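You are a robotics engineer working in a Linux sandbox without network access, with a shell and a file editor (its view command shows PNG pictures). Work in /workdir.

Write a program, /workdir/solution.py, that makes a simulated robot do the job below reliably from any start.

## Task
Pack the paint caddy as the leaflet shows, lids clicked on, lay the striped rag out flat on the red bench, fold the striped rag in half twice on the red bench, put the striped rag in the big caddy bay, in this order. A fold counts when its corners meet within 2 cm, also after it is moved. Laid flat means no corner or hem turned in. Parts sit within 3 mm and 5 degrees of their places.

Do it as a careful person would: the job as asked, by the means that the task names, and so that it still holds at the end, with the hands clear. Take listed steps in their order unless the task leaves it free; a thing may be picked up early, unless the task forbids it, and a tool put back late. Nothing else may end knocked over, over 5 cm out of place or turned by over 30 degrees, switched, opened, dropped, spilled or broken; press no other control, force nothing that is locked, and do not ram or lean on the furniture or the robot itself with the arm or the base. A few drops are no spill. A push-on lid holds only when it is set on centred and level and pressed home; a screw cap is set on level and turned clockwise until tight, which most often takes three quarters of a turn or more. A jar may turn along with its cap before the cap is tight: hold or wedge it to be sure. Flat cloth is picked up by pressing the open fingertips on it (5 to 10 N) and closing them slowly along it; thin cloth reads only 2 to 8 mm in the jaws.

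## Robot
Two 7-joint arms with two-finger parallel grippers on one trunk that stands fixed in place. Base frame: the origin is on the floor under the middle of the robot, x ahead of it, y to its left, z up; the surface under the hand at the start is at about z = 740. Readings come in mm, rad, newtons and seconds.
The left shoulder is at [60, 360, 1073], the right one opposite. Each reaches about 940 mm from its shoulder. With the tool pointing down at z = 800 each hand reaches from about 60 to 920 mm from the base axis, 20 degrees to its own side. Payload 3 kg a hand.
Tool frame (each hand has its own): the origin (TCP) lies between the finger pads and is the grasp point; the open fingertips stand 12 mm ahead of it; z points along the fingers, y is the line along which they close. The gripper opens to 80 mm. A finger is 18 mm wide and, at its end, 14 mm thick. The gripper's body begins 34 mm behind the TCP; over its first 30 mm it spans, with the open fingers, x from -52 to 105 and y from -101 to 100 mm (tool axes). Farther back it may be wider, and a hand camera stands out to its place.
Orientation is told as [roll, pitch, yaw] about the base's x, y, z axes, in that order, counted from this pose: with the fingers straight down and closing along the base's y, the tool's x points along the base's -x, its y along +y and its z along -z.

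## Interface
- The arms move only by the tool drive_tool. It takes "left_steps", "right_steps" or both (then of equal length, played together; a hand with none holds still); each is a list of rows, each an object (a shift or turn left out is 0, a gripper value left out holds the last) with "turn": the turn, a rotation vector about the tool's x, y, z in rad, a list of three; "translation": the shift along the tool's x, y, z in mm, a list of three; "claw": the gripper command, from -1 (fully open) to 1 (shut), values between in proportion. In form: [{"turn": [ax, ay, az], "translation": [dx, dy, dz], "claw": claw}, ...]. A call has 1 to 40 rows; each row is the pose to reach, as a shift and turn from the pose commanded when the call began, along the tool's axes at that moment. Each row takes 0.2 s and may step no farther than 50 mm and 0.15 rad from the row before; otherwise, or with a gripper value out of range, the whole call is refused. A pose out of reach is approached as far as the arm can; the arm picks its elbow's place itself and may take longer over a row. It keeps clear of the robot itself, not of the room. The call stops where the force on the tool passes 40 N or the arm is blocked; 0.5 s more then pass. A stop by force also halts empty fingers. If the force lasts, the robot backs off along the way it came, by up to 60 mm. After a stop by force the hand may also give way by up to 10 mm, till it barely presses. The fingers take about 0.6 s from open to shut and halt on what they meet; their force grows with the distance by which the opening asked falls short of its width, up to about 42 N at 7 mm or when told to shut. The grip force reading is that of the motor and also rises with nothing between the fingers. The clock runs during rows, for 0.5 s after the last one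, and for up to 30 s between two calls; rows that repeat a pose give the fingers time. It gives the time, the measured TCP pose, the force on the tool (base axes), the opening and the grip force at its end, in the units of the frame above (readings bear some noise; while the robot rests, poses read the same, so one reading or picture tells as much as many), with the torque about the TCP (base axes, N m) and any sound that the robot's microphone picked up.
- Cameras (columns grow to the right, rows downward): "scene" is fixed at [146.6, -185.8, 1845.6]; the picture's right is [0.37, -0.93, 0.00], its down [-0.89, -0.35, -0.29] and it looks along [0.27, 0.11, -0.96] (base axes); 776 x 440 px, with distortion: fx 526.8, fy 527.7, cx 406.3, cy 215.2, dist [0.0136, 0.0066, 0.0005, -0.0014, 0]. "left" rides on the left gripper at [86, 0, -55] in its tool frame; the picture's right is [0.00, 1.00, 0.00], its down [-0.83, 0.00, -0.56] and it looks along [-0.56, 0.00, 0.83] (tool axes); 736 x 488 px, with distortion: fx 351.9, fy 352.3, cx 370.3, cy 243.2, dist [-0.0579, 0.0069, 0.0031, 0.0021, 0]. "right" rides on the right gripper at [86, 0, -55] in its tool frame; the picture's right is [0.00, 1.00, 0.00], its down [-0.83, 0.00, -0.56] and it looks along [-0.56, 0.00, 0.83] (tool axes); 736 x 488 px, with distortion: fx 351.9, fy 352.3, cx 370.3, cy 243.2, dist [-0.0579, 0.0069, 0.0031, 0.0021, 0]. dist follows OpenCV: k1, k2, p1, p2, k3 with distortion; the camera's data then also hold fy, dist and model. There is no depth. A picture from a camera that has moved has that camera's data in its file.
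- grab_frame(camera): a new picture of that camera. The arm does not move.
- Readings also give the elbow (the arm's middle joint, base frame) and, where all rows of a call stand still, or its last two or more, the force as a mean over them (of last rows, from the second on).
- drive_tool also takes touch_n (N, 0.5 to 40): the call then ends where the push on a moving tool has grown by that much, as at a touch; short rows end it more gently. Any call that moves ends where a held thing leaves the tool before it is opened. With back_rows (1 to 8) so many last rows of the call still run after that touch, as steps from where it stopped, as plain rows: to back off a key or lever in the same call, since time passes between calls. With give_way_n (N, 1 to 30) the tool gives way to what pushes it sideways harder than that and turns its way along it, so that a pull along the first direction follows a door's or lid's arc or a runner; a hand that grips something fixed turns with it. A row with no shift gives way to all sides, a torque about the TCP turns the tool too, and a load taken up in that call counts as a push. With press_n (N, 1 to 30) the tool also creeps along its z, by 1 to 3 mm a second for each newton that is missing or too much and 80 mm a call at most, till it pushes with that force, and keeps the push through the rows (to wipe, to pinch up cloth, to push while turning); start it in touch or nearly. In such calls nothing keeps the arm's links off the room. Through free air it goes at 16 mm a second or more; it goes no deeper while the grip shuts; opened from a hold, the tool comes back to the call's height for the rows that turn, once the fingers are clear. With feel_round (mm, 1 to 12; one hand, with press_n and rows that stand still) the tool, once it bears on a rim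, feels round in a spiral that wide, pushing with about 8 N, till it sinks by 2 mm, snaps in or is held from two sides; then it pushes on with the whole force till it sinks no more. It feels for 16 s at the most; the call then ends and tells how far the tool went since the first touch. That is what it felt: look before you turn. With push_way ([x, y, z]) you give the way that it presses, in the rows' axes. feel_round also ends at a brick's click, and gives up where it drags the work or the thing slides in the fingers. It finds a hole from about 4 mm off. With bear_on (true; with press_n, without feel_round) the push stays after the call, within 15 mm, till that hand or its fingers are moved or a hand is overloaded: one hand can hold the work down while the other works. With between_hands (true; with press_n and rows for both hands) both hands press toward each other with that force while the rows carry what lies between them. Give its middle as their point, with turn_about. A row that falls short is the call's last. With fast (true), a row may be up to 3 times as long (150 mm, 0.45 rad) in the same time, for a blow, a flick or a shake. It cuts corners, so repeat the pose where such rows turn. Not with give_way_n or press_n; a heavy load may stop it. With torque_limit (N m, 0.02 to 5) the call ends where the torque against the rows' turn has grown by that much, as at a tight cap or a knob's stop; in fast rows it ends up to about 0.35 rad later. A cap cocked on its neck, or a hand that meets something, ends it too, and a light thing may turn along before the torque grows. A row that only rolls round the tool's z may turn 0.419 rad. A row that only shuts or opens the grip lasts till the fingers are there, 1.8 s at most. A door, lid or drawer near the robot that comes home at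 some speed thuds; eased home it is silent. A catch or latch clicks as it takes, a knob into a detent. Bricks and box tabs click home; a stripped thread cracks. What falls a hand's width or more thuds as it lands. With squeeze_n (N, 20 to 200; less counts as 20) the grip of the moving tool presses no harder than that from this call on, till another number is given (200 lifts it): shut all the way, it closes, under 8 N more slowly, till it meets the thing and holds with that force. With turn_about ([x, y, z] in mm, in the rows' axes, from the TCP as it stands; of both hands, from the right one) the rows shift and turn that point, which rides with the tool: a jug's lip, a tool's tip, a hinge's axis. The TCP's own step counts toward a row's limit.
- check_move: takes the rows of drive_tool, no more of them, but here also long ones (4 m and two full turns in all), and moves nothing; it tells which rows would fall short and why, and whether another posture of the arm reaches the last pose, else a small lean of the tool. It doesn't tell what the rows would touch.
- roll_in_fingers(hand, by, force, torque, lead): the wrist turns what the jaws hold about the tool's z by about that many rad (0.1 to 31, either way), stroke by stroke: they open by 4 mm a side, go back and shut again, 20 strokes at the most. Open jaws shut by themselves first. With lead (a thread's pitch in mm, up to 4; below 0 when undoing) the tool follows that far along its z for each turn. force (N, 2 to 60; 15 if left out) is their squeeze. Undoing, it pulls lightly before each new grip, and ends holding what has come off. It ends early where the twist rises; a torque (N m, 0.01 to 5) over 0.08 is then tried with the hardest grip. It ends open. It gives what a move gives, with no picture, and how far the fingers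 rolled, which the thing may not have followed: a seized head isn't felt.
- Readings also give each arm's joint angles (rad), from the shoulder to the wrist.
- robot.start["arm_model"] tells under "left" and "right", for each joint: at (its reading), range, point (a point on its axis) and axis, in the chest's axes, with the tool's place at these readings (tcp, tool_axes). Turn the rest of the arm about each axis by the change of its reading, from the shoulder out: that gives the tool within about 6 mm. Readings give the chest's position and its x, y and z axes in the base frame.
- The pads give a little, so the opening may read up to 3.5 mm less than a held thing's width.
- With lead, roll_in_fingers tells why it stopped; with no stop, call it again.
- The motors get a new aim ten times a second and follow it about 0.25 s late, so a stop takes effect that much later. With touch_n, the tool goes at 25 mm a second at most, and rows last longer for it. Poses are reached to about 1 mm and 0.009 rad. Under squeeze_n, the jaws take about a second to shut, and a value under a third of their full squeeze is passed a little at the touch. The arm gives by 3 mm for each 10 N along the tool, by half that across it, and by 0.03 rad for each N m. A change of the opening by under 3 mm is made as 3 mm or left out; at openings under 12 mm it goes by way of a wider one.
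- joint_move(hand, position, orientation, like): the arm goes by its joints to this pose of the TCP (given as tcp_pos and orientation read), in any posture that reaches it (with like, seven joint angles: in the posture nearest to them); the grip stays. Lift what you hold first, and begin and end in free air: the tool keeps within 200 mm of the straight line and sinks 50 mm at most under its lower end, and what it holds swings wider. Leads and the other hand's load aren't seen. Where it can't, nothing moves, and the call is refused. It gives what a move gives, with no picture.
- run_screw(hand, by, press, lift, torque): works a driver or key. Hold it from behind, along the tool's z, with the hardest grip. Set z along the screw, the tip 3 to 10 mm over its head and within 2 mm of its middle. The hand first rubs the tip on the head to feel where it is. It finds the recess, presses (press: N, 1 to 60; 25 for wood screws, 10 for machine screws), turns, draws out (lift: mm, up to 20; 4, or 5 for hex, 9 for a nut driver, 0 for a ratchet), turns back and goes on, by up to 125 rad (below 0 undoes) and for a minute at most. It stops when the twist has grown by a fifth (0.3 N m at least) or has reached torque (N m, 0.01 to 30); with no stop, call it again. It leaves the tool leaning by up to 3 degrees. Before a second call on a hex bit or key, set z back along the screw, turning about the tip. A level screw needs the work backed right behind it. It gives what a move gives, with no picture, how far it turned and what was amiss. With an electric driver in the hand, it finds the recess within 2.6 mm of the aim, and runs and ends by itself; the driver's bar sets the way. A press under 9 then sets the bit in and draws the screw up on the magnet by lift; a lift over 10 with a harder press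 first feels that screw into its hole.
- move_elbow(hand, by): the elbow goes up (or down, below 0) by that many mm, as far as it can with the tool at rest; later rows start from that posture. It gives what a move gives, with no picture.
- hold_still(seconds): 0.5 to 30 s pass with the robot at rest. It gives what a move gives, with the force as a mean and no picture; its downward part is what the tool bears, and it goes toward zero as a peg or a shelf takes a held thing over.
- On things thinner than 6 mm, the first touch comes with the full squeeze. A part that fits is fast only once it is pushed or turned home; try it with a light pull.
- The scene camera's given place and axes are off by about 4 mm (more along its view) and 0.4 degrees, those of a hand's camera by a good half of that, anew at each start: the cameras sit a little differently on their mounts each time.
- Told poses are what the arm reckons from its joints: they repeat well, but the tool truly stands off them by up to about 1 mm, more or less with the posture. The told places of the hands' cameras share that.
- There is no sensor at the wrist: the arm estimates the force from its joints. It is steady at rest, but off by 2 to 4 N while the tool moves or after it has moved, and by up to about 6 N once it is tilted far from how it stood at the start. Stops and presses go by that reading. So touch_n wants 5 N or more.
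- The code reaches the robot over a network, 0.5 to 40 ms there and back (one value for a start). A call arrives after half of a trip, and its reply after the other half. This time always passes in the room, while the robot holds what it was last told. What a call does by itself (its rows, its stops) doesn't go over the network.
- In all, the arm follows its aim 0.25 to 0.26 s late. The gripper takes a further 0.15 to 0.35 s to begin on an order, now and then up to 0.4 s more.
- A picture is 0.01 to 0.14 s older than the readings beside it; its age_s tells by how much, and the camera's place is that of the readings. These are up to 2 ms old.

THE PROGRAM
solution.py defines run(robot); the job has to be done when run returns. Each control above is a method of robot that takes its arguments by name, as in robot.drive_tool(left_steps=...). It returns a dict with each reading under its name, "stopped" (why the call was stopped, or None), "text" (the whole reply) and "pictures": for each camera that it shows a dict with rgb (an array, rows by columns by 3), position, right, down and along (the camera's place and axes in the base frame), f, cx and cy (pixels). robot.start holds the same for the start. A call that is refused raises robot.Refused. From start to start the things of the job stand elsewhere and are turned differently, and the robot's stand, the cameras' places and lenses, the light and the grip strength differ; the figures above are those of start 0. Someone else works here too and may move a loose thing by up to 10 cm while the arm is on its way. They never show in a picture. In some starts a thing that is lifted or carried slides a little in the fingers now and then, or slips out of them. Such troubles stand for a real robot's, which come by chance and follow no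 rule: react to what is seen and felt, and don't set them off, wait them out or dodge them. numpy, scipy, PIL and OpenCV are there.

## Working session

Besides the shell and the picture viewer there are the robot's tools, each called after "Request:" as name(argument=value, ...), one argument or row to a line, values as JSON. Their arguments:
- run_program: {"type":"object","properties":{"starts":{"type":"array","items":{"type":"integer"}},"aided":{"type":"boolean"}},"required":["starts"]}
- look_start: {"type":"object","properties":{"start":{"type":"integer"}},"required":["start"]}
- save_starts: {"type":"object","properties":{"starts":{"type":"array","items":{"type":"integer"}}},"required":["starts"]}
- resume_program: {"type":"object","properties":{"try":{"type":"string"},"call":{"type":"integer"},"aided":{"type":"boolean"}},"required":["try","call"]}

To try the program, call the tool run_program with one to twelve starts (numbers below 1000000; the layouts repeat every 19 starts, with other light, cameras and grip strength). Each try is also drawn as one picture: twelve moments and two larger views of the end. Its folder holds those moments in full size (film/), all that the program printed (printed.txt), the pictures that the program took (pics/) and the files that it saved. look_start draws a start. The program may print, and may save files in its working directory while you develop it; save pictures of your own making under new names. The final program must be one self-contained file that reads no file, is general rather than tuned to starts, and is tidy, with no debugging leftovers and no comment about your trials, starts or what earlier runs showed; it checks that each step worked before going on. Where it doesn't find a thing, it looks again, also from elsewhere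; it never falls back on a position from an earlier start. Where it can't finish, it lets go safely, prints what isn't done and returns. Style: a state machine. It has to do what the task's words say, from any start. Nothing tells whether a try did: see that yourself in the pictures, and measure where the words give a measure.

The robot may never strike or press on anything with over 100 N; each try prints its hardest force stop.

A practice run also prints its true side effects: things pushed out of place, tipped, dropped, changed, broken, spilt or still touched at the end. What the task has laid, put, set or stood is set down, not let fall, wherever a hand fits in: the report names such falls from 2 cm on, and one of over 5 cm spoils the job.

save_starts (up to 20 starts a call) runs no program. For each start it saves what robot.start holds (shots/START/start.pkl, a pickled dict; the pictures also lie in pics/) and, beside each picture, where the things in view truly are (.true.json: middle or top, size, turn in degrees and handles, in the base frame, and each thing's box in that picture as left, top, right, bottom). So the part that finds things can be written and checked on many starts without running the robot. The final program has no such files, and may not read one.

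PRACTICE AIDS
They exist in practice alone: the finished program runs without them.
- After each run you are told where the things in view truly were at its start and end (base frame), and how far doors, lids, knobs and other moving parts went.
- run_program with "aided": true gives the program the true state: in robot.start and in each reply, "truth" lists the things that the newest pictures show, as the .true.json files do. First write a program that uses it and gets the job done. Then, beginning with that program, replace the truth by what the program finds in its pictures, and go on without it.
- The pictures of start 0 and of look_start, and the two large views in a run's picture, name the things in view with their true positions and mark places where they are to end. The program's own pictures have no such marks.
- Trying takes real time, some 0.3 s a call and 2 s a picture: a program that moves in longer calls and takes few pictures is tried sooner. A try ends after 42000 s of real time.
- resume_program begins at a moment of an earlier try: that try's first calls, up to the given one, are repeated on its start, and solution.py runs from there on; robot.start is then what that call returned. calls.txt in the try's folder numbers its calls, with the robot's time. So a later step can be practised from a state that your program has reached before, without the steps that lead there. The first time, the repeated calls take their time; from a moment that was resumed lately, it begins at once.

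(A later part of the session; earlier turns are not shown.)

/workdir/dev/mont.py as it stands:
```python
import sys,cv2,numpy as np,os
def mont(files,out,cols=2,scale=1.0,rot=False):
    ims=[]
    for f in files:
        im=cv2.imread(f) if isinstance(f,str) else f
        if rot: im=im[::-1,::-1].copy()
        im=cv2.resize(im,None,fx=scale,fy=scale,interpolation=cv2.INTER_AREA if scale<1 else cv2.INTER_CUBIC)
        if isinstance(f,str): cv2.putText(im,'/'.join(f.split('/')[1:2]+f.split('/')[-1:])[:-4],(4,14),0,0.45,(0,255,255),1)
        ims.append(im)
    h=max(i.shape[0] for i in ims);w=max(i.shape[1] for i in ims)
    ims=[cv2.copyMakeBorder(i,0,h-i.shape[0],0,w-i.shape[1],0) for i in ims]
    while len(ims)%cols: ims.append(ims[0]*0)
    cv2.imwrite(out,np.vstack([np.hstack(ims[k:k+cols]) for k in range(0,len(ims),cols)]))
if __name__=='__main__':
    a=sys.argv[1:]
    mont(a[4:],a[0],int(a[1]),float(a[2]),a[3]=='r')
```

View /workdir/view/a.jpg

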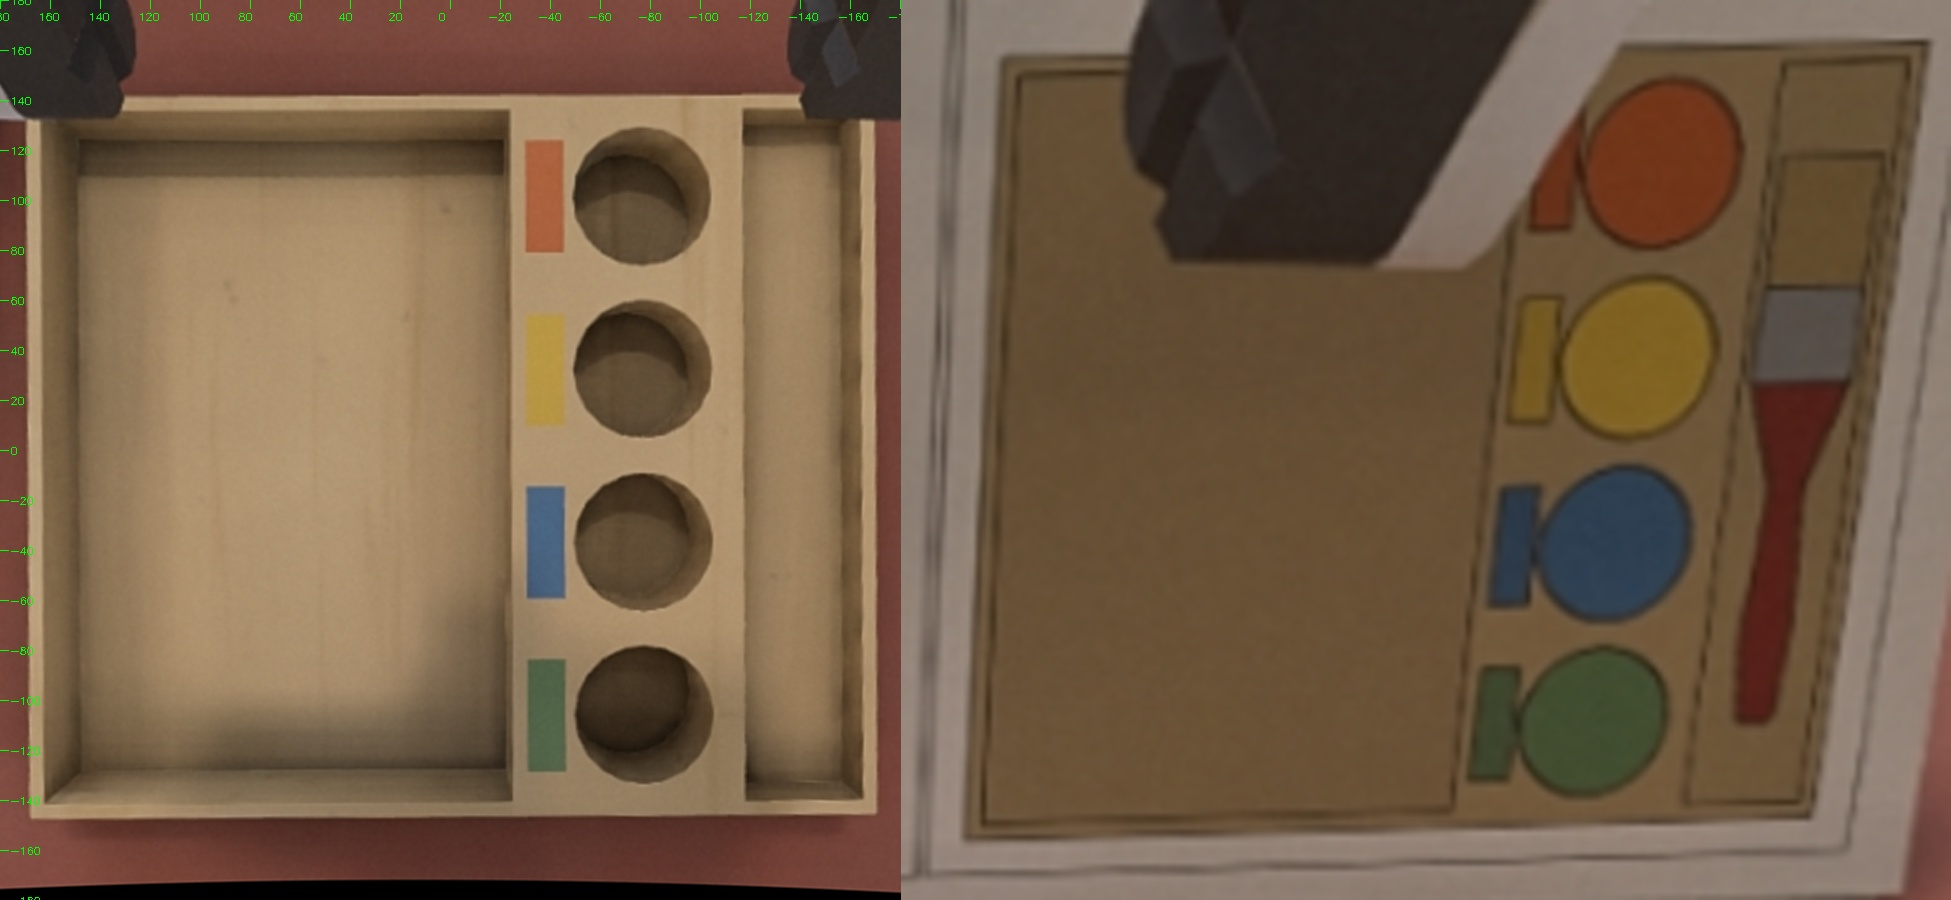

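```bash
cd /workdir && python3 - <<'E'
import cv2,numpy as np
H=cv2.getPerspectiveTransform(np.float32([(1002,57),(1930,42),(1811,818),(965,840)]),np.float32([(142,167),(142,-167),(-142,-167),(-142,167)]))
print(cv2.perspectiveTransform(np.float32([[(1835,153),(1753,723),(1815,287),(1802,381),(1786,490),(1662,162),(1594,722),(1783,63),(1686,803)]]),H).round(1))
E
mkdir -p parts; cat > parts/10_motion.py <<'E'
import math

import cv2
import numpy as np
from scipy import ndimage
from scipy.optimize import least_squares
from scipy.spatial.transform import Rotation

HANDS = ("left", "right")
OTHER = {"left": "right", "right": "left"}
SIDE = {"left": 1.0, "right": -1.0}
UP = np.array([0.0, 0.0, 1.0])
FINGERS_DOWN = np.diag([-1.0, 1.0, -1.0])
TIP = 12.0
JAW = 80.0


def attitude(yaw=0.0, pitch=0.0, roll=0.0):
    """Tool axes (as columns) for an orientation in the robot's convention."""
    return Rotation.from_euler("xyz", [roll, pitch, yaw]).as_matrix() @ FINGERS_DOWN


def turned(vector):
    return Rotation.from_rotvec(vector).as_matrix()


def turn_between(a, b):
    """Rotation vector, in the axes of a, that takes the axes a to the axes b."""
    return Rotation.from_matrix(a.T @ b).as_rotvec()


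def wrap(angle, period=2 * math.pi):
    return (angle + period / 2) % period - period / 2


def heading(angle):
    return np.array([math.cos(angle), math.sin(angle)])


def bearing(vector):
    return math.atan2(vector[1], vector[0])


def norm(vector):
    return float(np.linalg.norm(vector))


def unit(vector):
    return np.asarray(vector, float) / max(norm(vector), 1e-9)


def at(xy, z):
    return np.array([xy[0], xy[1], z], float)


class Arms:
    """Moves the hands through poses given in the base frame."""

    def __init__(self, robot):
        self.robot = robot
        self.reading = robot.start
        self.aim = {hand: self.pose(hand) for hand in HANDS}

    def pose(self, hand):
        roll, pitch, yaw = self.reading[hand + "_orientation"]
        return np.array(self.reading[hand + "_tcp_pos"], float), attitude(yaw, pitch, roll)

    def place(self, hand):
        return self.pose(hand)[0]

    def width(self, hand):
        return float(self.reading[hand + "_gripper_width"])

    def force(self, hand):
        return np.array(self.reading[hand + "_contact_force"], float)

    def play(self, rows, **options):
        """Play rows of (place, axes, opening or None) for each hand; tells why it stopped."""
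        count = len(next(iter(rows.values())))
        for first in range(0, count, 40):
            steps = {}
            for hand, poses in rows.items():
                origin, axes = self.aim[hand]
                steps[hand + "_steps"] = listed = []
                for place, facing, opening in poses[first:first + 40]:
                    step = {"translation": (axes.T @ (place - origin)).tolist(),
                            "turn": turn_between(axes, facing).tolist()}
                    if opening is not None:
                        step["claw"] = float(np.clip(1 - 2 * opening / JAW, -1, 1))
                    listed.append(step)
            self.reading = self.robot.drive_tool(**steps, **options)
            stopped = self.reading["stopped"]
            for hand, poses in rows.items():
                place, facing, _ = poses[first:first + 40][-1]
                here, axes = self.pose(hand)
                astray = norm(here - place) > 5 or norm(turn_between(axes, facing)) > 0.04
                lost = stopped or astray or "press_n" in options
                self.aim[hand] = (here, axes) if lost else (place, facing)
            if stopped:
                return stopped
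        return None

    def travel(self, routes, speed=240.0, spin=0.7, opening=None, **options):
        """Take hands along routes of (place, axes) together, easing in and out."""
        legs = {}
        for hand, route in routes.items():
            poses = [self.aim[hand]] + [(np.asarray(p, float), a) for p, a in route]
            times = [max(norm(b[0] - a[0]) / speed, norm(turn_between(a[1], b[1])) / spin, 1e-6)
                     for a, b in zip(poses, poses[1:])]
            legs[hand] = poses, np.concatenate([[0.0], np.cumsum(times)])
        needed = max(times[-1] for _, times in legs.values()) / 0.2
        count = 1
        while True:
            index = np.arange(count)
            pace = np.minimum(1.0, (np.minimum(index, index[::-1]) + 1) * 0.4)
            if pace.sum() >= needed:
                break
            count += 1
        rows = {}
        for hand, (poses, times) in legs.items():
            rows[hand] = []
            gap = opening.get(hand) if isinstance(opening, dict) else opening
            for t in np.cumsum(pace) / pace.sum() * times[-1]:
                k = int(np.clip(np.searchsorted(times, t) - 1, 0, len(poses) - 2))
                share = (t - times[k]) / (times[k + 1] - times[k])
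                (p, a), (q, b) = poses[k], poses[k + 1]
                rows[hand].append((p + share * (q - p), a @ turned(share * turn_between(a, b)), gap))
        return self.play(rows, **options)

    def move(self, hand, place, axes=None, **options):
        return self.travel({hand: [(place, self.aim[hand][1] if axes is None else axes)]}, **options)

    def jaws(self, hands, openings, **options):
        """Step the fingers through these openings with the hands at rest."""
        return self.play({hand: [(*self.aim[hand], gap) for gap in openings] for hand in hands}, **options)
E
cat > dev/spy.py <<'E'

import pickle as _pk, time as _tm
class Spy:
    def __init__(s, robot):
        s._r = robot; s.start = robot.start; s.Refused = robot.Refused; s.n = 0; s.log = []; s.truth = {}; s.t0=_tm.time()
        s._note(robot.start)
    def _note(s, r):
        for t in r.get('truth') or []: s.truth[t['name']] = t
    def __getattr__(s, name):
        def call(**kw):
            t = _tm.time()
            try: r = getattr(s._r, name)(**kw)
            except s.Refused as e:
                print('  REFUSED', name, e); raise
            s.n += 1; s._note(r)
            d = {k: v for k, v in r.items() if k != 'pictures'}
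            d['call'] = name; d['kw'] = kw; d['n'] = s.n
            d['cams'] = {c: {k: v for k, v in p.items() if k != 'rgb'} for c, p in (r.get('pictures') or {}).items()}
            with open('log.pkl', 'ab') as f: _pk.dump(d, f)
            if name in ('drive_tool', 'joint_move', 'hold_still', 'move_elbow'):
                hs = [h for h in ('left', 'right') if h + '_steps' in kw or kw.get('hand') == h] or ['left', 'right']
                known = ('time', 'left_', 'right_', 'chest', 'left joints', 'right joints')
                extra = [l for l in r['text'].split('\n') if not l.startswith(known)]
                o = {k: v for k, v in kw.items() if not k.endswith('_steps')}
                print(f"  #{s.n} t={r['time']} r={_tm.time()-t:.1f}", *[f"{h[0].upper()}{len(kw.get(h+'_steps',[]))} {r[h+'_tcp_pos']} o{r[h+'_orientation']} F{r[h+'_contact_force']} w{r[h+'_gripper_width']}" for h in hs], o or '', extra or '')
            elif name == 'grab_frame': print(f"  #{s.n} pic {kw['camera']}")
            else: print(f"  #{s.n} {name} {r['text'][:200]}")
            return r
        return call
E
cat > dev/e1.py <<'E'

def run(robot):
    robot = Spy(robot); A = Arms(robot)
    rag = lambda: robot.truth['striped rag']
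    def pic(c):
        robot.grab_frame(camera=c); print(rag())
    c = np.array(rag()['own_corners'][2])
    g = c[:2] + [-14, -10]
    A.move('left', at(g, 800), attitude(0), opening=40)
    pic('left')
    A.move('left', at(g, 758), speed=100)
    A.jaws(['left'], [40]*4, press_n=7)
    pic('left')
    A.jaws(['left'], list(np.linspace(36, 0, 8)) + [0, 0], press_n=7)
    pic('left')
    A.move('left', at(g, 800), speed=100)
    pic('left')
    A.travel({'left': [([620, 80, 1000], attitude(0)), ([560, 80, 1230], attitude(0))], 'right': [([480, -280, 1060], attitude(1.3, -0.9))]})
    pic('right'); pic('scene'); pic('left')
    robot.hold_still(seconds=2)
    pic('right')
    print('real', _tm.time() - robot.t0)
E
cat parts/10_motion.py dev/spy.py dev/e1.py > solution.py
```

```text
[[[ 105.  -138.2]
  [-103.6 -138.3]
  [  58.5 -138. ]
  [  24.9 -138.2]
  [ -14.9 -138.1]
  [ 102.9  -75. ]
  [-101.6  -75.6]
  [ 135.8 -114.5]
  [-134.7 -116.2]]]
```

Request:
run_program(
  starts=[0,19],
  aided=true,
)

```text
start 0: the program ran to its end; ended at 17 s after 15 calls; force stops 0; side effects: pc rag is still touched; picture: runs/003_start0/film.png
truly, at the start (base frame, mm): green sample pot middle [530.0, 365.0, 771.0], turned 177.0 degrees; blue sample pot middle [410.0, 213.0, 771.0], turned 136.0 degrees; yellow sample pot middle [537.0, 227.0, 771.0], turned -88.0 degrees; orange sample pot middle [442.0, 364.0, 771.0], turned -26.0 degrees; sash brush middle [500.0, -127.0, 748.0], turned 77.0 degrees; green pot lid middle [286.0, 137.0, 747.0], turned -69.0 degrees; blue pot lid middle [383.0, -31.0, 747.0], turned -178.0 degrees; yellow pot lid middle [326.0, 266.0, 747.0], turned -95.0 degrees; orange pot lid middle [244.0, -14.0, 747.0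], turned 51.0 degrees; striped rag middle [531.0, 46.0, 756.0], its own corners [[411.0, 56.0, 741.0], [493.0, 109.0, 742.0], [686.0, 87.0, 741.0], [578.0, -31.0, 777.0]], 23% lying open; red bench top [570.0, -75.0, 740.0], turned -90.0 degrees; big caddy bay top [415.0, -281.0, 746.0], turned -90.0 degrees; paint caddy middle [415.0, -350.0, 758.0], turned -90.0 degrees; leaflet middle [774.0, -325.0, 873.0], turned -88.0 degrees
truly, at the end (base frame, mm): green sample pot middle [530.0, 365.0, 771.0], turned 177.0 degrees; blue sample pot middle [410.0, 213.0, 771.0], turned 136.0 degrees; yellow sample pot middle [537.0, 227.0, 771.0], turned -88.0 degrees; orange sample pot middle [442.0, 364.0, 771.0], turned -26.0 degrees; sash brush middle [500.0, -127.0, 748.0], turned 77.0 degrees; green pot lid middle [286.0, 137.0, 747.0], turned -69.0 degrees; blue pot lid middle [383.0, -31.0, 747.0], turned -178.0 degrees; yellow pot lid middle [326.0, 266.0, 747.0], turned -95.0 degrees; orange pot lid middle [244.0, -14.0, 747.0], turned 51.0 degrees; striped rag middle [530.0, 78.0, 971.0], its own corners [[527.0, 38.0, 741.0], [595.0, 86.0, 834.0], [572.0, 80.0, 1217.0], [558.0, 50.0, 951.0]], 9% lying open; red bench top [570.0, -75.0, 740.0], turned -90.0 degrees; big caddy bay top [415.0, -281.0, 746.0], turned -90.0 degrees; paint caddy middle [415.0, -350.0, 758.0], turned -90.0 degrees; leaflet middle [774.0, -325.0, 873.0], turned -88.0 degrees
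777.0]], 'lies_open': 0.23}
  #6 t=9.8 r=35.9 L10 [673.0, 76.3, 753.7] o[-0.002, -0.003, -0.003] F[1.7, 1.0, 6.8] w2.5 {'press_n': 7} 
  #7 pic left
{'name': 'striped rag', 'centre': [532.0, 46.0, 756.0], 'corners': [[405.0, 51.0, 744.0], [607.0, -46.0, 750.0], [684.0, 77.0, 744.0], [429.0, 113.0, 741.0]], 'top_z': 794.0, 'own_corners': [[411.0, 56.0, 741.0], [493.0, 109.0, 742.0], [684.0, 77.0, 744.0], [579.0, -31.0, 778.0]], 'lies_open': 0.23}
  #8 t=11.1 r=10.0 L4 [671.3, 77.6, 796.9] o[0.002, 0.0, -0.003] F[-0.1, -0.1, 0.8] w2.5  
  #9 pic left
{'name': 'striped rag', 'centre': [533.0, 45.0, 759.0], 'corners': [[406.0, 50.0, 744.0], [608.0, -49.0, 746.0], [682.0, 78.0, 787.0], [429.0, 113.0, 741.0]], 'top_z': 798.0, 'own_corners': [[411.0, 56.0, 741.0], [493.0, 109.0, 742.0], [682.0, 78.0, 787.0], [580.0, -38.0, 776.0]], 'lies_open': 0.22}
  #10 t=14.2 r=29.4 L13 [560.2, 79.8, 1227.8] o[0.005, 0.003, 0.005] F[0.1, -1.3, 1.5] w2.5 R13 [480.2, -279.3, 1060.0] o[-0.007, -0.904, 1.307] F[0.6, -2.0, 0.3] w79.9  
  #11 pic right
{'name': 'striped rag', 'centre': [529.0, 84.0, 972.0], 'corners': [[463.0, 51.0, 772.0], [557.0, 32.0, 837.0], [559.0, 140.0, 806.0], [486.0, 126.0, 770.0]], 'top_z': 1229.0, 'own_corners': [[488.0, 62.0, 741.0], [557.0, 32.0, 837.0], [571.0, 80.0, 1218.0], [526.0, 41.0, 958.0]], 'lies_open': 0.09}
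  #12 pic scene
{'name': 'striped rag', 'centre': [529.0, 84.0, 972.0], 'corners': [[464.0, 50.0, 772.0], [557.0, 33.0, 837.0], [558.0, 139.0, 806.0], [485.0, 126.0, 770.0]], 'top_z': 1229.0, 'own_corners': [[487.0, 62.0, 741.0], [557.0, 33.0, 837.0], [571.0, 80.0, 1218.0], [526.0, 39.0, 958.0]], 'lies_open': 0.09}
  #13 pic left
{'name': 'striped rag', 'centre': [529.0, 84.0, 972.0], 'corners': [[464.0, 49.0, 772.0], [556.0, 33.0, 837.0], [557.0, 139.0, 806.0], [484.0, 125.0, 770.0]], 'top_z': 1229.0, 'own_corners': [[487.0, 62.0, 741.0], [556.0, 33.0, 837.0], [571.0, 80.0, 1217.0], [527.0, 38.0, 958.0]], 'lies_open': 0.09}
  #14 t=16.8 r=15.4 L0 [560.3, 79.7, 1227.1] o[0.005, 0.003, 0.005] F[-0.3, -1.8, 1.6] w2.5 R0 [480.1, -279.3, 1059.9] o[-0.005, -0.903, 1.305] F[0.5, -2.1, 0.1] w79.9 {'seconds': 2} 
  #15 pic right
{'name': 'striped rag', 'centre': [530.0, 78.0, 971.0], 'corners': [[476.0, 65.0, 796.0], [539.0, 1.0, 807.0], [595.0, 86.0, 834.0], [508.0, 145.0, 806.0]], 'top_z': 1229.0, 'own_corners': [[527.0, 38.0, 741.0], [595.0, 86.0, 834.0], [572.0, 80.0, 1217.0], [558.0, 50.0, 951.0]], 'lies_open': 0.09}
real 122.27138042449951

start 19: the program ran to its end; ended at 20 s after 15 calls; force stops 0; side effects: pc rag is still touched; picture: runs/003_start19/film.png
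truly, at the start (base frame, mm): green sample pot middle [530.0, 365.0, 771.0], turned 177.0 degrees; blue sample pot middle [410.0, 213.0, 771.0], turned 136.0 degrees; yellow sample pot middle [537.0, 228.0, 771.0], turned -88.0 degrees; orange sample pot middle [442.0, 364.0, 771.0], turned -26.0 degrees; sash brush middle [500.0, -127.0, 748.0], turned 77.0 degrees; green pot lid middle [286.0, 138.0, 747.0], turned -69.0 degrees; blue pot lid middle [383.0, -31.0, 747.0], turned -178.0 degrees; yellow pot lid middle [326.0, 266.0, 747.0], turned -95.0 degrees; orange pot lid middle [244.0, -14.0, 747.0], turned 51.0 degrees; striped rag middle [531.0, 46.0, 756.0], its own corners [[411.0, 56.0, 741.0], [492.0, 109.0, 742.0], [686.0, 87.0, 741.0], [578.0, -31.0, 777.0]], 23% lying open; red bench top [570.0, -75.0, 740.0], turned -90.0 degrees; big caddy bay top [415.0, -281.0, 746.0], turned -90.0 degrees; leaflet middle [774.0, -325.0, 873.0], turned -88.0 degrees; paint caddy middle [415.0, -350.0, 758.0], turned -90.0 degrees
truly, at the end (base frame, mm): green sample pot middle [530.0, 365.0, 771.0], turned 177.0 degrees; blue sample pot middle [410.0, 213.0, 771.0], turned 136.0 degrees; yellow sample pot middle [537.0, 228.0, 771.0], turned -88.0 degrees; orange sample pot middle [442.0, 364.0, 771.0], turned -26.0 degrees; sash brush middle [500.0, -127.0, 748.0], turned 77.0 degrees; green pot lid middle [286.0, 138.0, 747.0], turned -69.0 degrees; blue pot lid middle [383.0, -31.0, 747.0], turned -178.0 degrees; yellow pot lid middle [326.0, 266.0, 747.0], turned -95.0 degrees; orange pot lid middle [244.0, -14.0, 747.0], turned 51.0 degrees; striped rag middle [530.0, 78.0, 968.0], its own corners [[534.0, 36.0, 741.0], [593.0, 108.0, 829.0], [572.0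, 80.0, 1215.0], [556.0, 45.0, 951.0]], 9% lying open; red bench top [570.0, -75.0, 740.0], turned -90.0 degrees; big caddy bay top [415.0, -281.0, 746.0], turned -90.0 degrees; paint caddy middle [415.0, -350.0, 758.0], turned -90.0 degrees; leaflet middle [774.0, -325.0, 873.0], turned -88.0 degrees
 777.0]], 'lies_open': 0.23}
  #6 t=12.6 r=54.4 L10 [672.6, 76.0, 754.6] o[-0.002, -0.002, -0.002] F[-1.2, -2.1, 6.9] w3.4 {'press_n': 7} 
  #7 pic left
{'name': 'striped rag', 'centre': [532.0, 46.0, 756.0], 'corners': [[405.0, 51.0, 744.0], [607.0, -46.0, 750.0], [684.0, 77.0, 742.0], [429.0, 113.0, 741.0]], 'top_z': 794.0, 'own_corners': [[411.0, 56.0, 741.0], [492.0, 109.0, 742.0], [684.0, 77.0, 742.0], [579.0, -31.0, 778.0]], 'lies_open': 0.22}
  #8 t=13.9 r=13.2 L4 [671.0, 77.7, 796.4] o[0.003, 0.0, -0.002] F[-0.5, -0.1, -0.2] w2.9  
  #9 pic left
{'name': 'striped rag', 'centre': [533.0, 45.0, 759.0], 'corners': [[406.0, 50.0, 744.0], [609.0, -49.0, 744.0], [683.0, 79.0, 784.0], [429.0, 113.0, 741.0]], 'top_z': 797.0, 'own_corners': [[411.0, 56.0, 741.0], [492.0, 109.0, 742.0], [683.0, 79.0, 784.0], [582.0, -41.0, 774.0]], 'lies_open': 0.22}
  #10 t=17.1 r=27.2 L13 [560.2, 79.4, 1226.9] o[0.003, -0.002, -0.002] F[-1.2, 0.0, 0.2] w2.9 R13 [479.5, -279.9, 1060.3] o[0.002, -0.899, 1.3] F[0.0, -1.4, 1.3] w80.0  
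  #11 pic right
{'name': 'striped rag', 'centre': [529.0, 85.0, 969.0], 'corners': [[460.0, 37.0, 769.0], [507.0, 13.0, 825.0], [590.0, 72.0, 830.0], [537.0, 162.0, 804.0]], 'top_z': 1228.0, 'own_corners': [[484.0, 48.0, 741.0], [590.0, 72.0, 830.0], [572.0, 80.0, 1215.0], [552.0, 26.0, 955.0]], 'lies_open': 0.11}
  #12 pic scene
{'name': 'striped rag', 'centre': [528.0, 84.0, 969.0], 'corners': [[462.0, 35.0, 769.0], [511.0, 14.0, 825.0], [592.0, 75.0, 830.0], [535.0, 160.0, 804.0]], 'top_z': 1228.0, 'own_corners': [[484.0, 48.0, 741.0], [592.0, 75.0, 830.0], [572.0, 81.0, 1215.0], [555.0, 27.0, 955.0]], 'lies_open': 0.1}
  #13 pic left
{'name': 'striped rag', 'centre': [528.0, 84.0, 969.0], 'corners': [[462.0, 79.0, 801.0], [503.0, 13.0, 814.0], [594.0, 77.0, 830.0], [532.0, 158.0, 804.0]], 'top_z': 1228.0, 'own_corners': [[484.0, 47.0, 741.0], [594.0, 77.0, 830.0], [572.0, 81.0, 1215.0], [556.0, 28.0, 954.0]], 'lies_open': 0.1}
  #14 t=19.7 r=15.7 L0 [560.6, 79.4, 1226.7] o[0.003, -0.002, -0.002] F[-1.2, 0.6, 0.1] w2.9 R0 [479.6, -280.5, 1060.1] o[0.002, -0.899, 1.298] F[0.4, -0.9, 1.5] w80.0 {'seconds': 2} 
  #15 pic right
{'name': 'striped rag', 'centre': [530.0, 78.0, 968.0], 'corners': [[478.0, 52.0, 793.0], [554.0, 5.0, 803.0], [593.0, 108.0, 829.0], [494.0, 138.0, 801.0]], 'top_z': 1227.0, 'own_corners': [[534.0, 36.0, 741.0], [593.0, 108.0, 829.0], [572.0, 80.0, 1215.0], [556.0, 45.0, 951.0]], 'lies_open': 0.09}
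real 142.8324363231659
```

```bash
cd /workdir; ls runs; cat runs/*3_start0/printed.txt | cut -c1-330
```

```text
002_start0
003_start0
003_start19
  #1 t=2.3 r=5.1 L8 [671.5, 76.0, 799.2] o[0.0, 0.0, 0.0] F[1.2, 0.8, 1.3] w40.0  
  #2 pic left
{'name': 'striped rag', 'centre': [531.0, 46.0, 756.0], 'corners': [[405.0, 51.0, 744.0], [608.0, -45.0, 751.0], [686.0, 87.0, 741.0], [401.0, 100.0, 741.0]], 'top_z': 794.0, 'own_corners': [[411.0, 56.0, 741.0], [493.0, 109.0, 742.0], [686.0, 87.0, 741.0], [578.0, -31.0, 777.0]], 'lies_open': 0.23}
  #3 t=3.6 r=4.6 L4 [671.9, 76.8, 758.3] o[0.0, 0.0, 0.0] F[0.5, 1.4, 0.4] w40.0  
  #4 t=4.9 r=7.1 L4 [672.8, 76.2, 753.9] o[-0.009, -0.002, 0.0] F[-0.6, 1.1, 6.9] w40.0 {'press_n': 7} 
  #5 pic left
{'name': 'striped rag', 'centre': [531.0, 46.0, 756.0], 'corners': [[405.0, 51.0, 744.0], [608.0, -45.0, 751.0], [686.0, 86.0, 741.0], [401.0, 100.0, 741.0]], 'top_z': 794.0, 'own_corners': [[411.0, 56.0, 741.0], [493.0, 109.0, 742.0], [686.0, 86.0, 741.0], [578.0, -31.0, 777.0]], 'lies_open': 0.23}
  #6 t=9.8 r=35.9 L10 [673.0, 76.3, 753.7] o[-0.002, -0.003, -0.003] F[1.7, 1.0, 6.8] w2.5 {'press_n': 7} 
  #7 pic left
{'name': 'striped rag', 'centre': [532.0, 46.0, 756.0], 'corners': [[405.0, 51.0, 744.0], [607.0, -46.0, 750.0], [684.0, 77.0, 744.0], [429.0, 113.0, 741.0]], 'top_z': 794.0, 'own_corners': [[411.0, 56.0, 741.0], [493.0, 109.0, 742.0], [684.0, 77.0, 744.0], [579.0, -31.0, 778.0]], 'lies_open': 0.23}
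  #8 t=11.1 r=10.0 L4 [671.3, 77.6, 796.9] o[0.002, 0.0, -0.003] F[-0.1, -0.1, 0.8] w2.5  
  #9 pic left
{'name': 'striped rag', 'centre': [533.0, 45.0, 759.0], 'corners': [[406.0, 50.0, 744.0], [608.0, -49.0, 746.0], [682.0, 78.0, 787.0], [429.0, 113.0, 741.0]], 'top_z': 798.0, 'own_corners': [[411.0, 56.0, 741.0], [493.0, 109.0, 742.0], [682.0, 78.0, 787.0], [580.0, -38.0, 776.0]], 'lies_open': 0.22}
  #10 t=14.2 r=29.4 L13 [560.2, 79.8, 1227.8] o[0.005, 0.003, 0.005] F[0.1, -1.3, 1.5] w2.5 R13 [480.2, -279.3, 1060.0] o[-0.007, -0.904, 1.307] F[0.6, -2.0, 0.3] w79.9  
  #11 pic right
{'name': 'striped rag', 'centre': [529.0, 84.0, 972.0], 'corners': [[463.0, 51.0, 772.0], [557.0, 32.0, 837.0], [559.0, 140.0, 806.0], [486.0, 126.0, 770.0]], 'top_z': 1229.0, 'own_corners': [[488.0, 62.0, 741.0], [557.0, 32.0, 837.0], [571.0, 80.0, 1218.0], [526.0, 41.0, 958.0]], 'lies_open': 0.09}
  #12 pic scene
{'name': 'striped rag', 'centre': [529.0, 84.0, 972.0], 'corners': [[464.0, 50.0, 772.0], [557.0, 33.0, 837.0], [558.0, 139.0, 806.0], [485.0, 126.0, 770.0]], 'top_z': 1229.0, 'own_corners': [[487.0, 62.0, 741.0], [557.0, 33.0, 837.0], [571.0, 80.0, 1218.0], [526.0, 39.0, 958.0]], 'lies_open': 0.09}
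  #13 pic left
{'name': 'striped rag', 'centre': [529.0, 84.0, 972.0], 'corners': [[464.0, 49.0, 772.0], [556.0, 33.0, 837.0], [557.0, 139.0, 806.0], [484.0, 125.0, 770.0]], 'top_z': 1229.0, 'own_corners': [[487.0, 62.0, 741.0], [556.0, 33.0, 837.0], [571.0, 80.0, 1217.0], [527.0, 38.0, 958.0]], 'lies_open': 0.09}
  #14 t=16.8 r=15.4 L0 [560.3, 79.7, 1227.1] o[0.005, 0.003, 0.005] F[-0.3, -1.8, 1.6] w2.5 R0 [480.1, -279.3, 1059.9] o[-0.005, -0.903, 1.305] F[0.5, -2.1, 0.1] w79.9 {'seconds': 2} 
  #15 pic right
{'name': 'striped rag', 'centre': [530.0, 78.0, 971.0], 'corners': [[476.0, 65.0, 796.0], [539.0, 1.0, 807.0], [595.0, 86.0, 834.0], [508.0, 145.0, 806.0]], 'top_z': 1229.0, 'own_corners': [[527.0, 38.0, 741.0], [595.0, 86.0, 834.0], [572.0, 80.0, 1217.0], [558.0, 50.0, 951.0]], 'lies_open': 0.09}
real 122.27138042449951
```

```bash
cd /workdir; R=runs/003_start0/pics; S=runs/003_start19/pics; python3 dev/mont.py view/a.jpg 3 0.8 r $R/002_left.png $R/005_left.png $R/007_left.png $R/009_left.png $R/015_right.png $S/015_right.png; ls -la --time-style=full-iso runs/003_start0 runs/003_start19 | grep -v total
```

```text
runs/003_start0:
drwxr-xr-x 4 agent agent    4096 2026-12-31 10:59:37.054554671 +0000 .
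drwxr-xr-x 5 agent agent    4096 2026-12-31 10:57:11.762548543 +0000 ..
-rw-r--r-- 1 agent agent     299 1970-01-01 00:00:00.000000000 +0000 calls.txt
drwxr-xr-x 2 agent agent    4096 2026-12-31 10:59:37.046554671 +0000 film
-rw-r--r-- 1 agent agent 1129534 1970-01-01 00:00:00.000000000 +0000 film.png
-rw-r--r-- 1 agent agent   54363 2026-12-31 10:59:14.382553715 +0000 log.pkl
drwxr-xr-x 2 agent agent    4096 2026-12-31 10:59:14.375120148 +0000 pics
-rw-r--r-- 1 agent agent    3372 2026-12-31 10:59:14.382553715 +0000 printed.txt
-rw-r--r-- 1 agent agent    7647 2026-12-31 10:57:11.086883566 +0000 solution.py

runs/003_start19:
drwxr-xr-x 4 agent agent    4096 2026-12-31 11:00:05.010555850 +0000 .
drwxr-xr-x 5 agent agent    4096 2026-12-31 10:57:11.762548543 +0000 ..
-rw-r--r-- 1 agent agent     301 1970-01-01 00:00:00.000000000 +0000 calls.txt
drwxr-xr-x 2 agent agent    4096 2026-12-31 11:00:05.002555850 +0000 film
-rw-r--r-- 1 agent agent 1217430 1970-01-01 00:00:00.000000000 +0000 film.png
-rw-r--r-- 1 agent agent   53564 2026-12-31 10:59:35.502554606 +0000 log.pkl
drwxr-xr-x 2 agent agent    4096 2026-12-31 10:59:35.493662653 +0000 pics
-rw-r--r-- 1 agent agent    3384 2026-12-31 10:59:35.502554606 +0000 printed.txt
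-rw-r--r-- 1 agent agent    7647 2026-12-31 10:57:11.767417763 +0000 solution.py[ WARN:0@0.030] global loadsave.cpp:275 findDecoder imread_('runs/003_start0/pics/007_left.png'): can't open/read file: check file path/integrity
Traceback (most recent call last):
  File "/workdir/dev/mont.py", line 16, in <module>
    mont(a[4:],a[0],int(a[1]),float(a[2]),a[3]=='r')
    ~~~~^^^^^^^^^^^^^^^^^^^^^^^^^^^^^^^^^^^^^^^^^^^^
  File "/workdir/dev/mont.py", line 6, in mont
    if rot: im=im[::-1,::-1].copy()
               ~~^^^^^^^^^^^
TypeError: 'NoneType' object is not subscriptable
```

View /workdir/view/a.jpg

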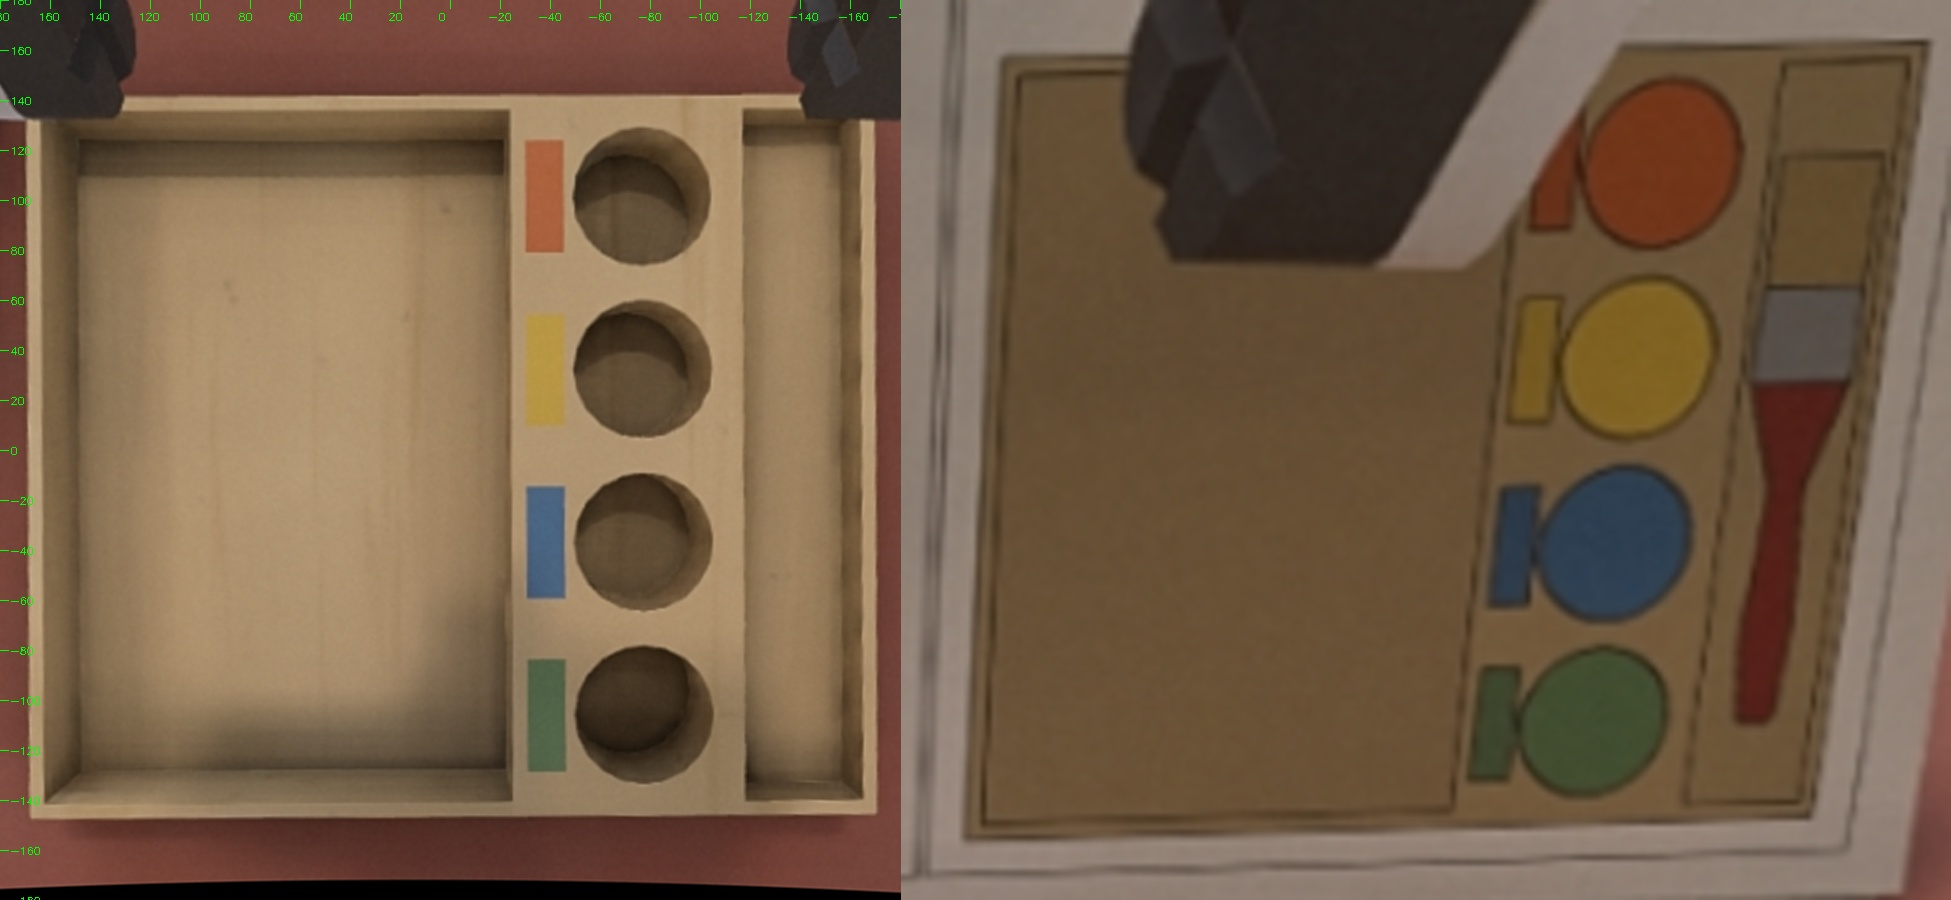

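```bash
cd /workdir; ls runs/003_start0/pics runs/003_start19/pics | grep png | tr '\n' ' '; R=$(ls runs/003_start0/pics/*left.png | sed -n '2,5p'); python3 dev/mont.py view/a.jpg 3 0.75 r $R $(ls runs/003_start0/pics/*right.png | tail -1) $(ls runs/003_start19/pics/*right.png | tail -1)
```

```text
000_left.png 000_right.png 000_scene.png 002_left.png 005_left.png 008_left.png 010_left.png 012_right.png 013_scene.png 014_left.png 016_right.png 000_left.png 000_right.png 000_scene.png 002_left.png 006_left.png 009_left.png 011_left.png 013_right.png 014_scene.png 015_left.png 017_right.png 
```

View /workdir/view/a.jpg

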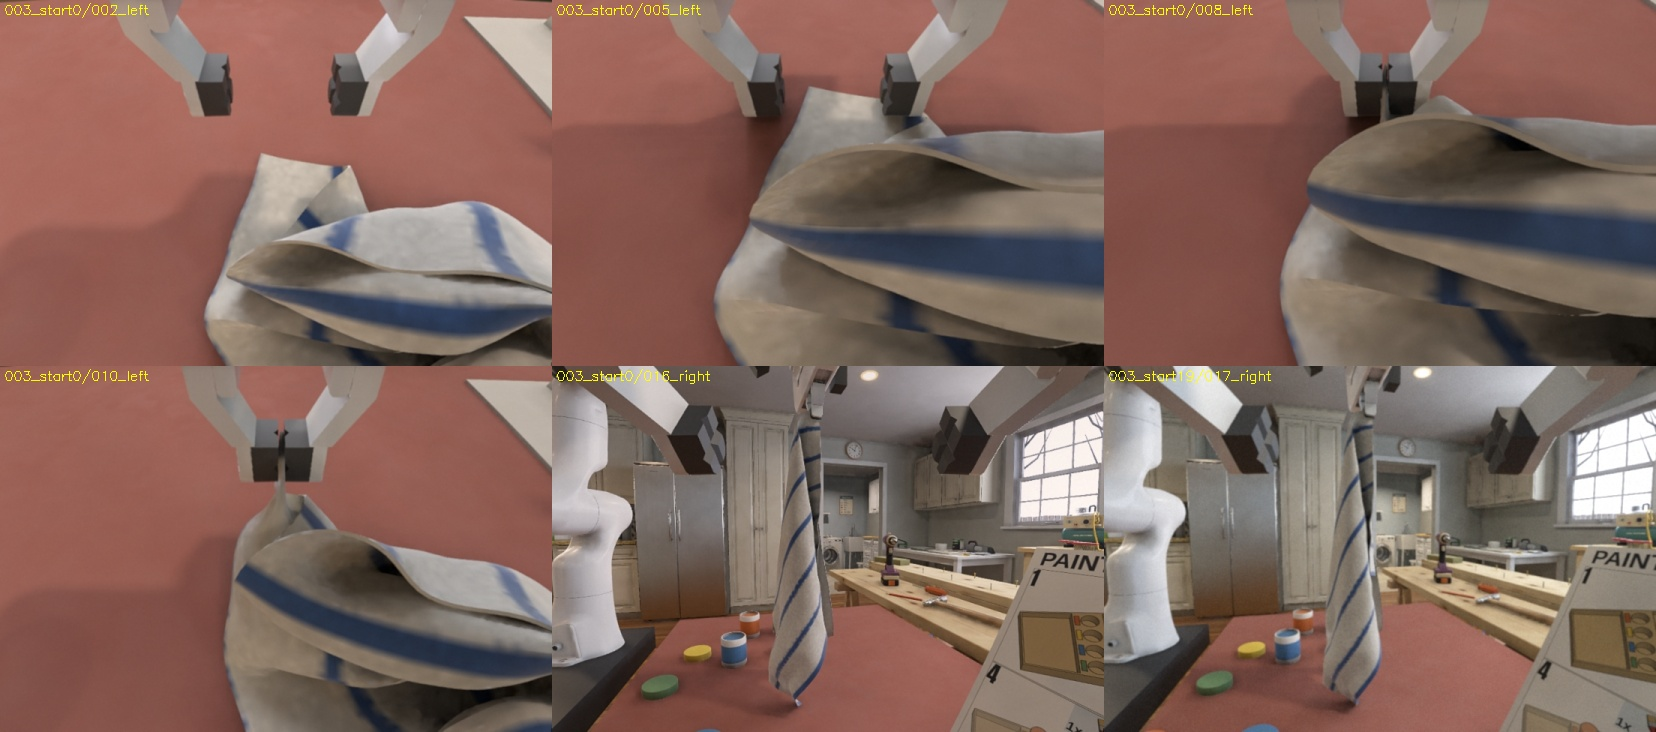

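```bash
cd /workdir && (pip list 2>/dev/null | head -30; which gcc cc g++ clang)
cat > dev/e2.py <<'E'

SHOULDER = {"left": np.array([60., 360, 1073]), "right": np.array([60., -360, 1073])}
def stretch(hand, p, R):
    d = p - 207 * R[:, 2] - SHOULDER[hand]
    a = d @ R[:, 2]
    return math.hypot(a, math.sqrt(max(d @ d - a * a, 0)) - 88)
def disc(c, r, z):
    return [at(np.array(c[:2]) + r * heading(a), z) for a in np.arange(0, 6.28, 0.4)] + [at(c, z)]
def clearance(p, R, w, obs):
    q = (obs - p) @ R; q[:, 1] = abs(q[:, 1]); best = 1e9
    for x0, x1, y0, y1, z in [(-11, 11, w/2, w/2+18, 12), (-11, 11, w/2, w/2+28, -15), (-52, 40, -1e3, 101, -34), (40, 112, -1e3, 30, -34)]:
        best = min(best, np.max([x0 - q[:, 0], q[:, 0] - x1, y0 - q[:, 1], q[:, 1] - y1, (q[:, 2] - z)*2], 0).min())
    return best
def run(robot):
    robot = Spy(robot); A = Arms(robot); T = robot.truth
    def pic(c, tag): print('PIC', tag); robot.grab_frame(camera=c)
    def obstacles(skip):
        o = []
        for n, t in T.items():
            if n == skip: continue
            if 'pot' in n: o += disc(t['centre'], t['size'][0] / 2, t['foot_top_z'][1])
            if n == 'striped rag':
                for c in t['corners']:
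                    o += [at(np.array(c) * s + np.array(t['centre']) * (1 - s), 795 - 35 * s * s) for s in np.linspace(0, 1, 8)]
            if n == 'sash brush':
                for s in np.linspace(-90, 90, 9): o += disc(np.array(t['centre'][:2]) + s * heading(math.radians(t['yaw'] + 90)), 15, t['foot_top_z'][1])
        return np.array(o)
    def grasp_axes(hand, p, skip):
        obs = obstacles(skip); rad = bearing(p - SHOULDER[hand]); best = None
        for lean in (0, .1, .2, .3):
            for dy in np.arange(-2, 2.01, .2):
                R = attitude(rad + dy, -lean)
                if stretch(hand, p, R) > 700: continue
                sc = min(clearance(p, R, 80, obs), 12) - abs(rad + dy) * 2 - lean * 50
                if best is None or sc > best[0]: best = sc, R
        return best[1]
    def pick(hand, name, z, w):
        for k in range(3):
            p = at(T[name]['centre'], z); R = grasp_axes(hand, p, name)
            q = A.aim[hand]
            A.travel({hand: [(at(q[0], max(q[0][2], 870)), q[1]), (at(p, 870), R)]}, opening=80)
            pic(hand, 'hover ' + name)
            if norm(np.array(T[name]['centre'][:2]) - p[:2]) < 6: break
            print('MOVED', name, p, T[name])
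        p = at(T[name]['centre'], z)
        A.move(hand, p)
        pic(hand, 'around ' + name); print(T[name])
        A.jaws([hand], [w + 4, w - 9, w - 9])
    A.travel({'left': [([520, 250, 1180], attitude(0, .4))], 'right': [([480, -280, 1180], attitude(0, .4))]})
    pic('left', 'survey'); pic('right', 'survey')
    C = np.array(T['paint caddy']['centre'])
    for yaw, pitch, d in [(0.9, 0.3, 300), (-0.8, 0.3, 300), (0, 0, 240)]:
        R = attitude(yaw, pitch)
        p = at(C[:2] + [-20, -50], 776) - R @ (np.array([86, 0, -55]) + d * np.array([-.56, 0, .83]))
        A.move('right', p, R); pic('right', 'calib')
    holes = dict(orange=102, yellow=34, blue=-34, green=-102)
    for kind, z, w in (('sample pot', 787, 52), ('pot lid', 754, 58)):
        for col in sorted(holes, key=lambda c: norm(T[f'{c} {kind}']['centre'] - SHOULDER['right'])):
            name = f'{col} {kind}'; print('=====', name)
            if stretch('right', at(T[name]['centre'], z), attitude()) > 690:
                pick('left', name, z, w)
                obs = obstacles(name); near = T['red bench']['top'][0] - 340
                cands = [np.array([x, y, z]) for x in np.arange(max(near + 50, 330), 750, 15) for y in np.arange(C[1] + 260, 400, 15)]
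                cands = [c for c in cands if max(stretch(h, c, attitude()) for h in HANDS) < 680]
                s = max(cands, key=lambda c: min(np.linalg.norm(obs[:, :2] - c[:2], axis=1).min(), 80) - 0.01 * c[1])
                p, R = A.aim['left']; R2 = turned(UP * -bearing(-R[:, 0])) @ R
                A.travel({'left': [(at(p, z + 85), R), (at(s, z + 85), R2), (at(s, z + 6), R2)]})
                pic('left', 'held ' + name); print(T[name])
                A.move('left', at(s, z - 4), touch_n=6)
                A.jaws(['left'], [78, 78])
                A.travel({'left': [(at(s, 880), R2), ([450, 430, 950], attitude())]})
            pick('right', name, z, w)
            p, R = A.aim['right']; C = np.array(T['paint caddy']['centre'])
            h = C[:2] + [holes[col], -75]
            zz = z + (36 if w == 52 else 68)
            A.travel({'right': [(at(p, z + 95), R), (at(h, z + 95), attitude()), (at(h, zz + 8), attitude())]})
            pic('right', 'held ' + name); print(T[name])
            e = h - T[name]['centre'][:2]
            A.move('right', A.aim['right'][0] + [*e, -4])
            if w == 52:
                A.move('right', at(A.aim['right'][0], z + 2), touch_n=8)
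            else:
                A.move('right', at(A.aim['right'][0], zz - 18), touch_n=6)
                pic('right', 'touch ' + name); print(T[name])
                A.jaws(['right'], [None] * 5, press_n=30)
            pic('right', 'seated ' + name); print(T[name])
            A.jaws(['right'], [76, 76])
            A.move('right', at(h, 890))
            pic('right', 'after ' + name); print(T[name])
    name = 'sash brush'; print('=====', name)
    for k in range(2):
        t = T[name]; a = wrap(math.radians(t['yaw'] + 90) - 0.9) + 0.9
        p = at(np.array(t['centre'][:2]) - 12 * heading(a), 755); R = attitude(a)
        A.travel({'right': [(at((p + A.aim['right'][0]) / 2, 890), attitude(a / 2) if k == 0 else R), (at(p, 870), R)]}, opening=45)
        pic('right', 'hover brush')
        if norm(np.array(T[name]['centre']) - t['centre']) < 4: break
    A.move('right', p); pic('right', 'around brush')
    A.jaws(['right'], [20, 0, 0])
    h = C[:2] + [-12, -138]
    A.travel({'right': [(at(p, 860), R), (at((p[:2] + h) / 2, 860), attitude(a / 2)), (at(h, 860), attitude()), (at(h, 800), attitude())]})
    pic('right', 'held brush'); print(T[name])
    A.move('right', at(h, 772), touch_n=6)
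    pic('right', 'seated brush'); print(T[name])
    A.jaws(['right'], [A.width('right') + 7] * 2)
    A.move('right', at(h, 890))
    A.move('right', at(C[:2] + [30, -50], 1000), attitude(0, .5)); pic('right', 'final'); print(T)
    print('real', _tm.time() - robot.t0)
E
cat parts/10_motion.py dev/spy.py dev/e2.py > solution.py; cat >> solution.py <<'E'
_run = run
def run(robot):
    try: _run(robot)
    except Exception:
        import traceback; print(traceback.format_exc())
    print(' ' * 3000)
E
```

```text
which: no gcc in (/usr/local/sbin:/usr/local/bin:/usr/sbin:/usr/bin:/sbin:/bin)
which: no cc in (/usr/local/sbin:/usr/local/bin:/usr/sbin:/usr/bin:/sbin:/bin)
which: no g++ in (/usr/local/sbin:/usr/local/bin:/usr/sbin:/usr/bin:/sbin:/bin)
which: no clang in (/usr/local/sbin:/usr/local/bin:/usr/sbin:/usr/bin:/sbin:/bin)
```

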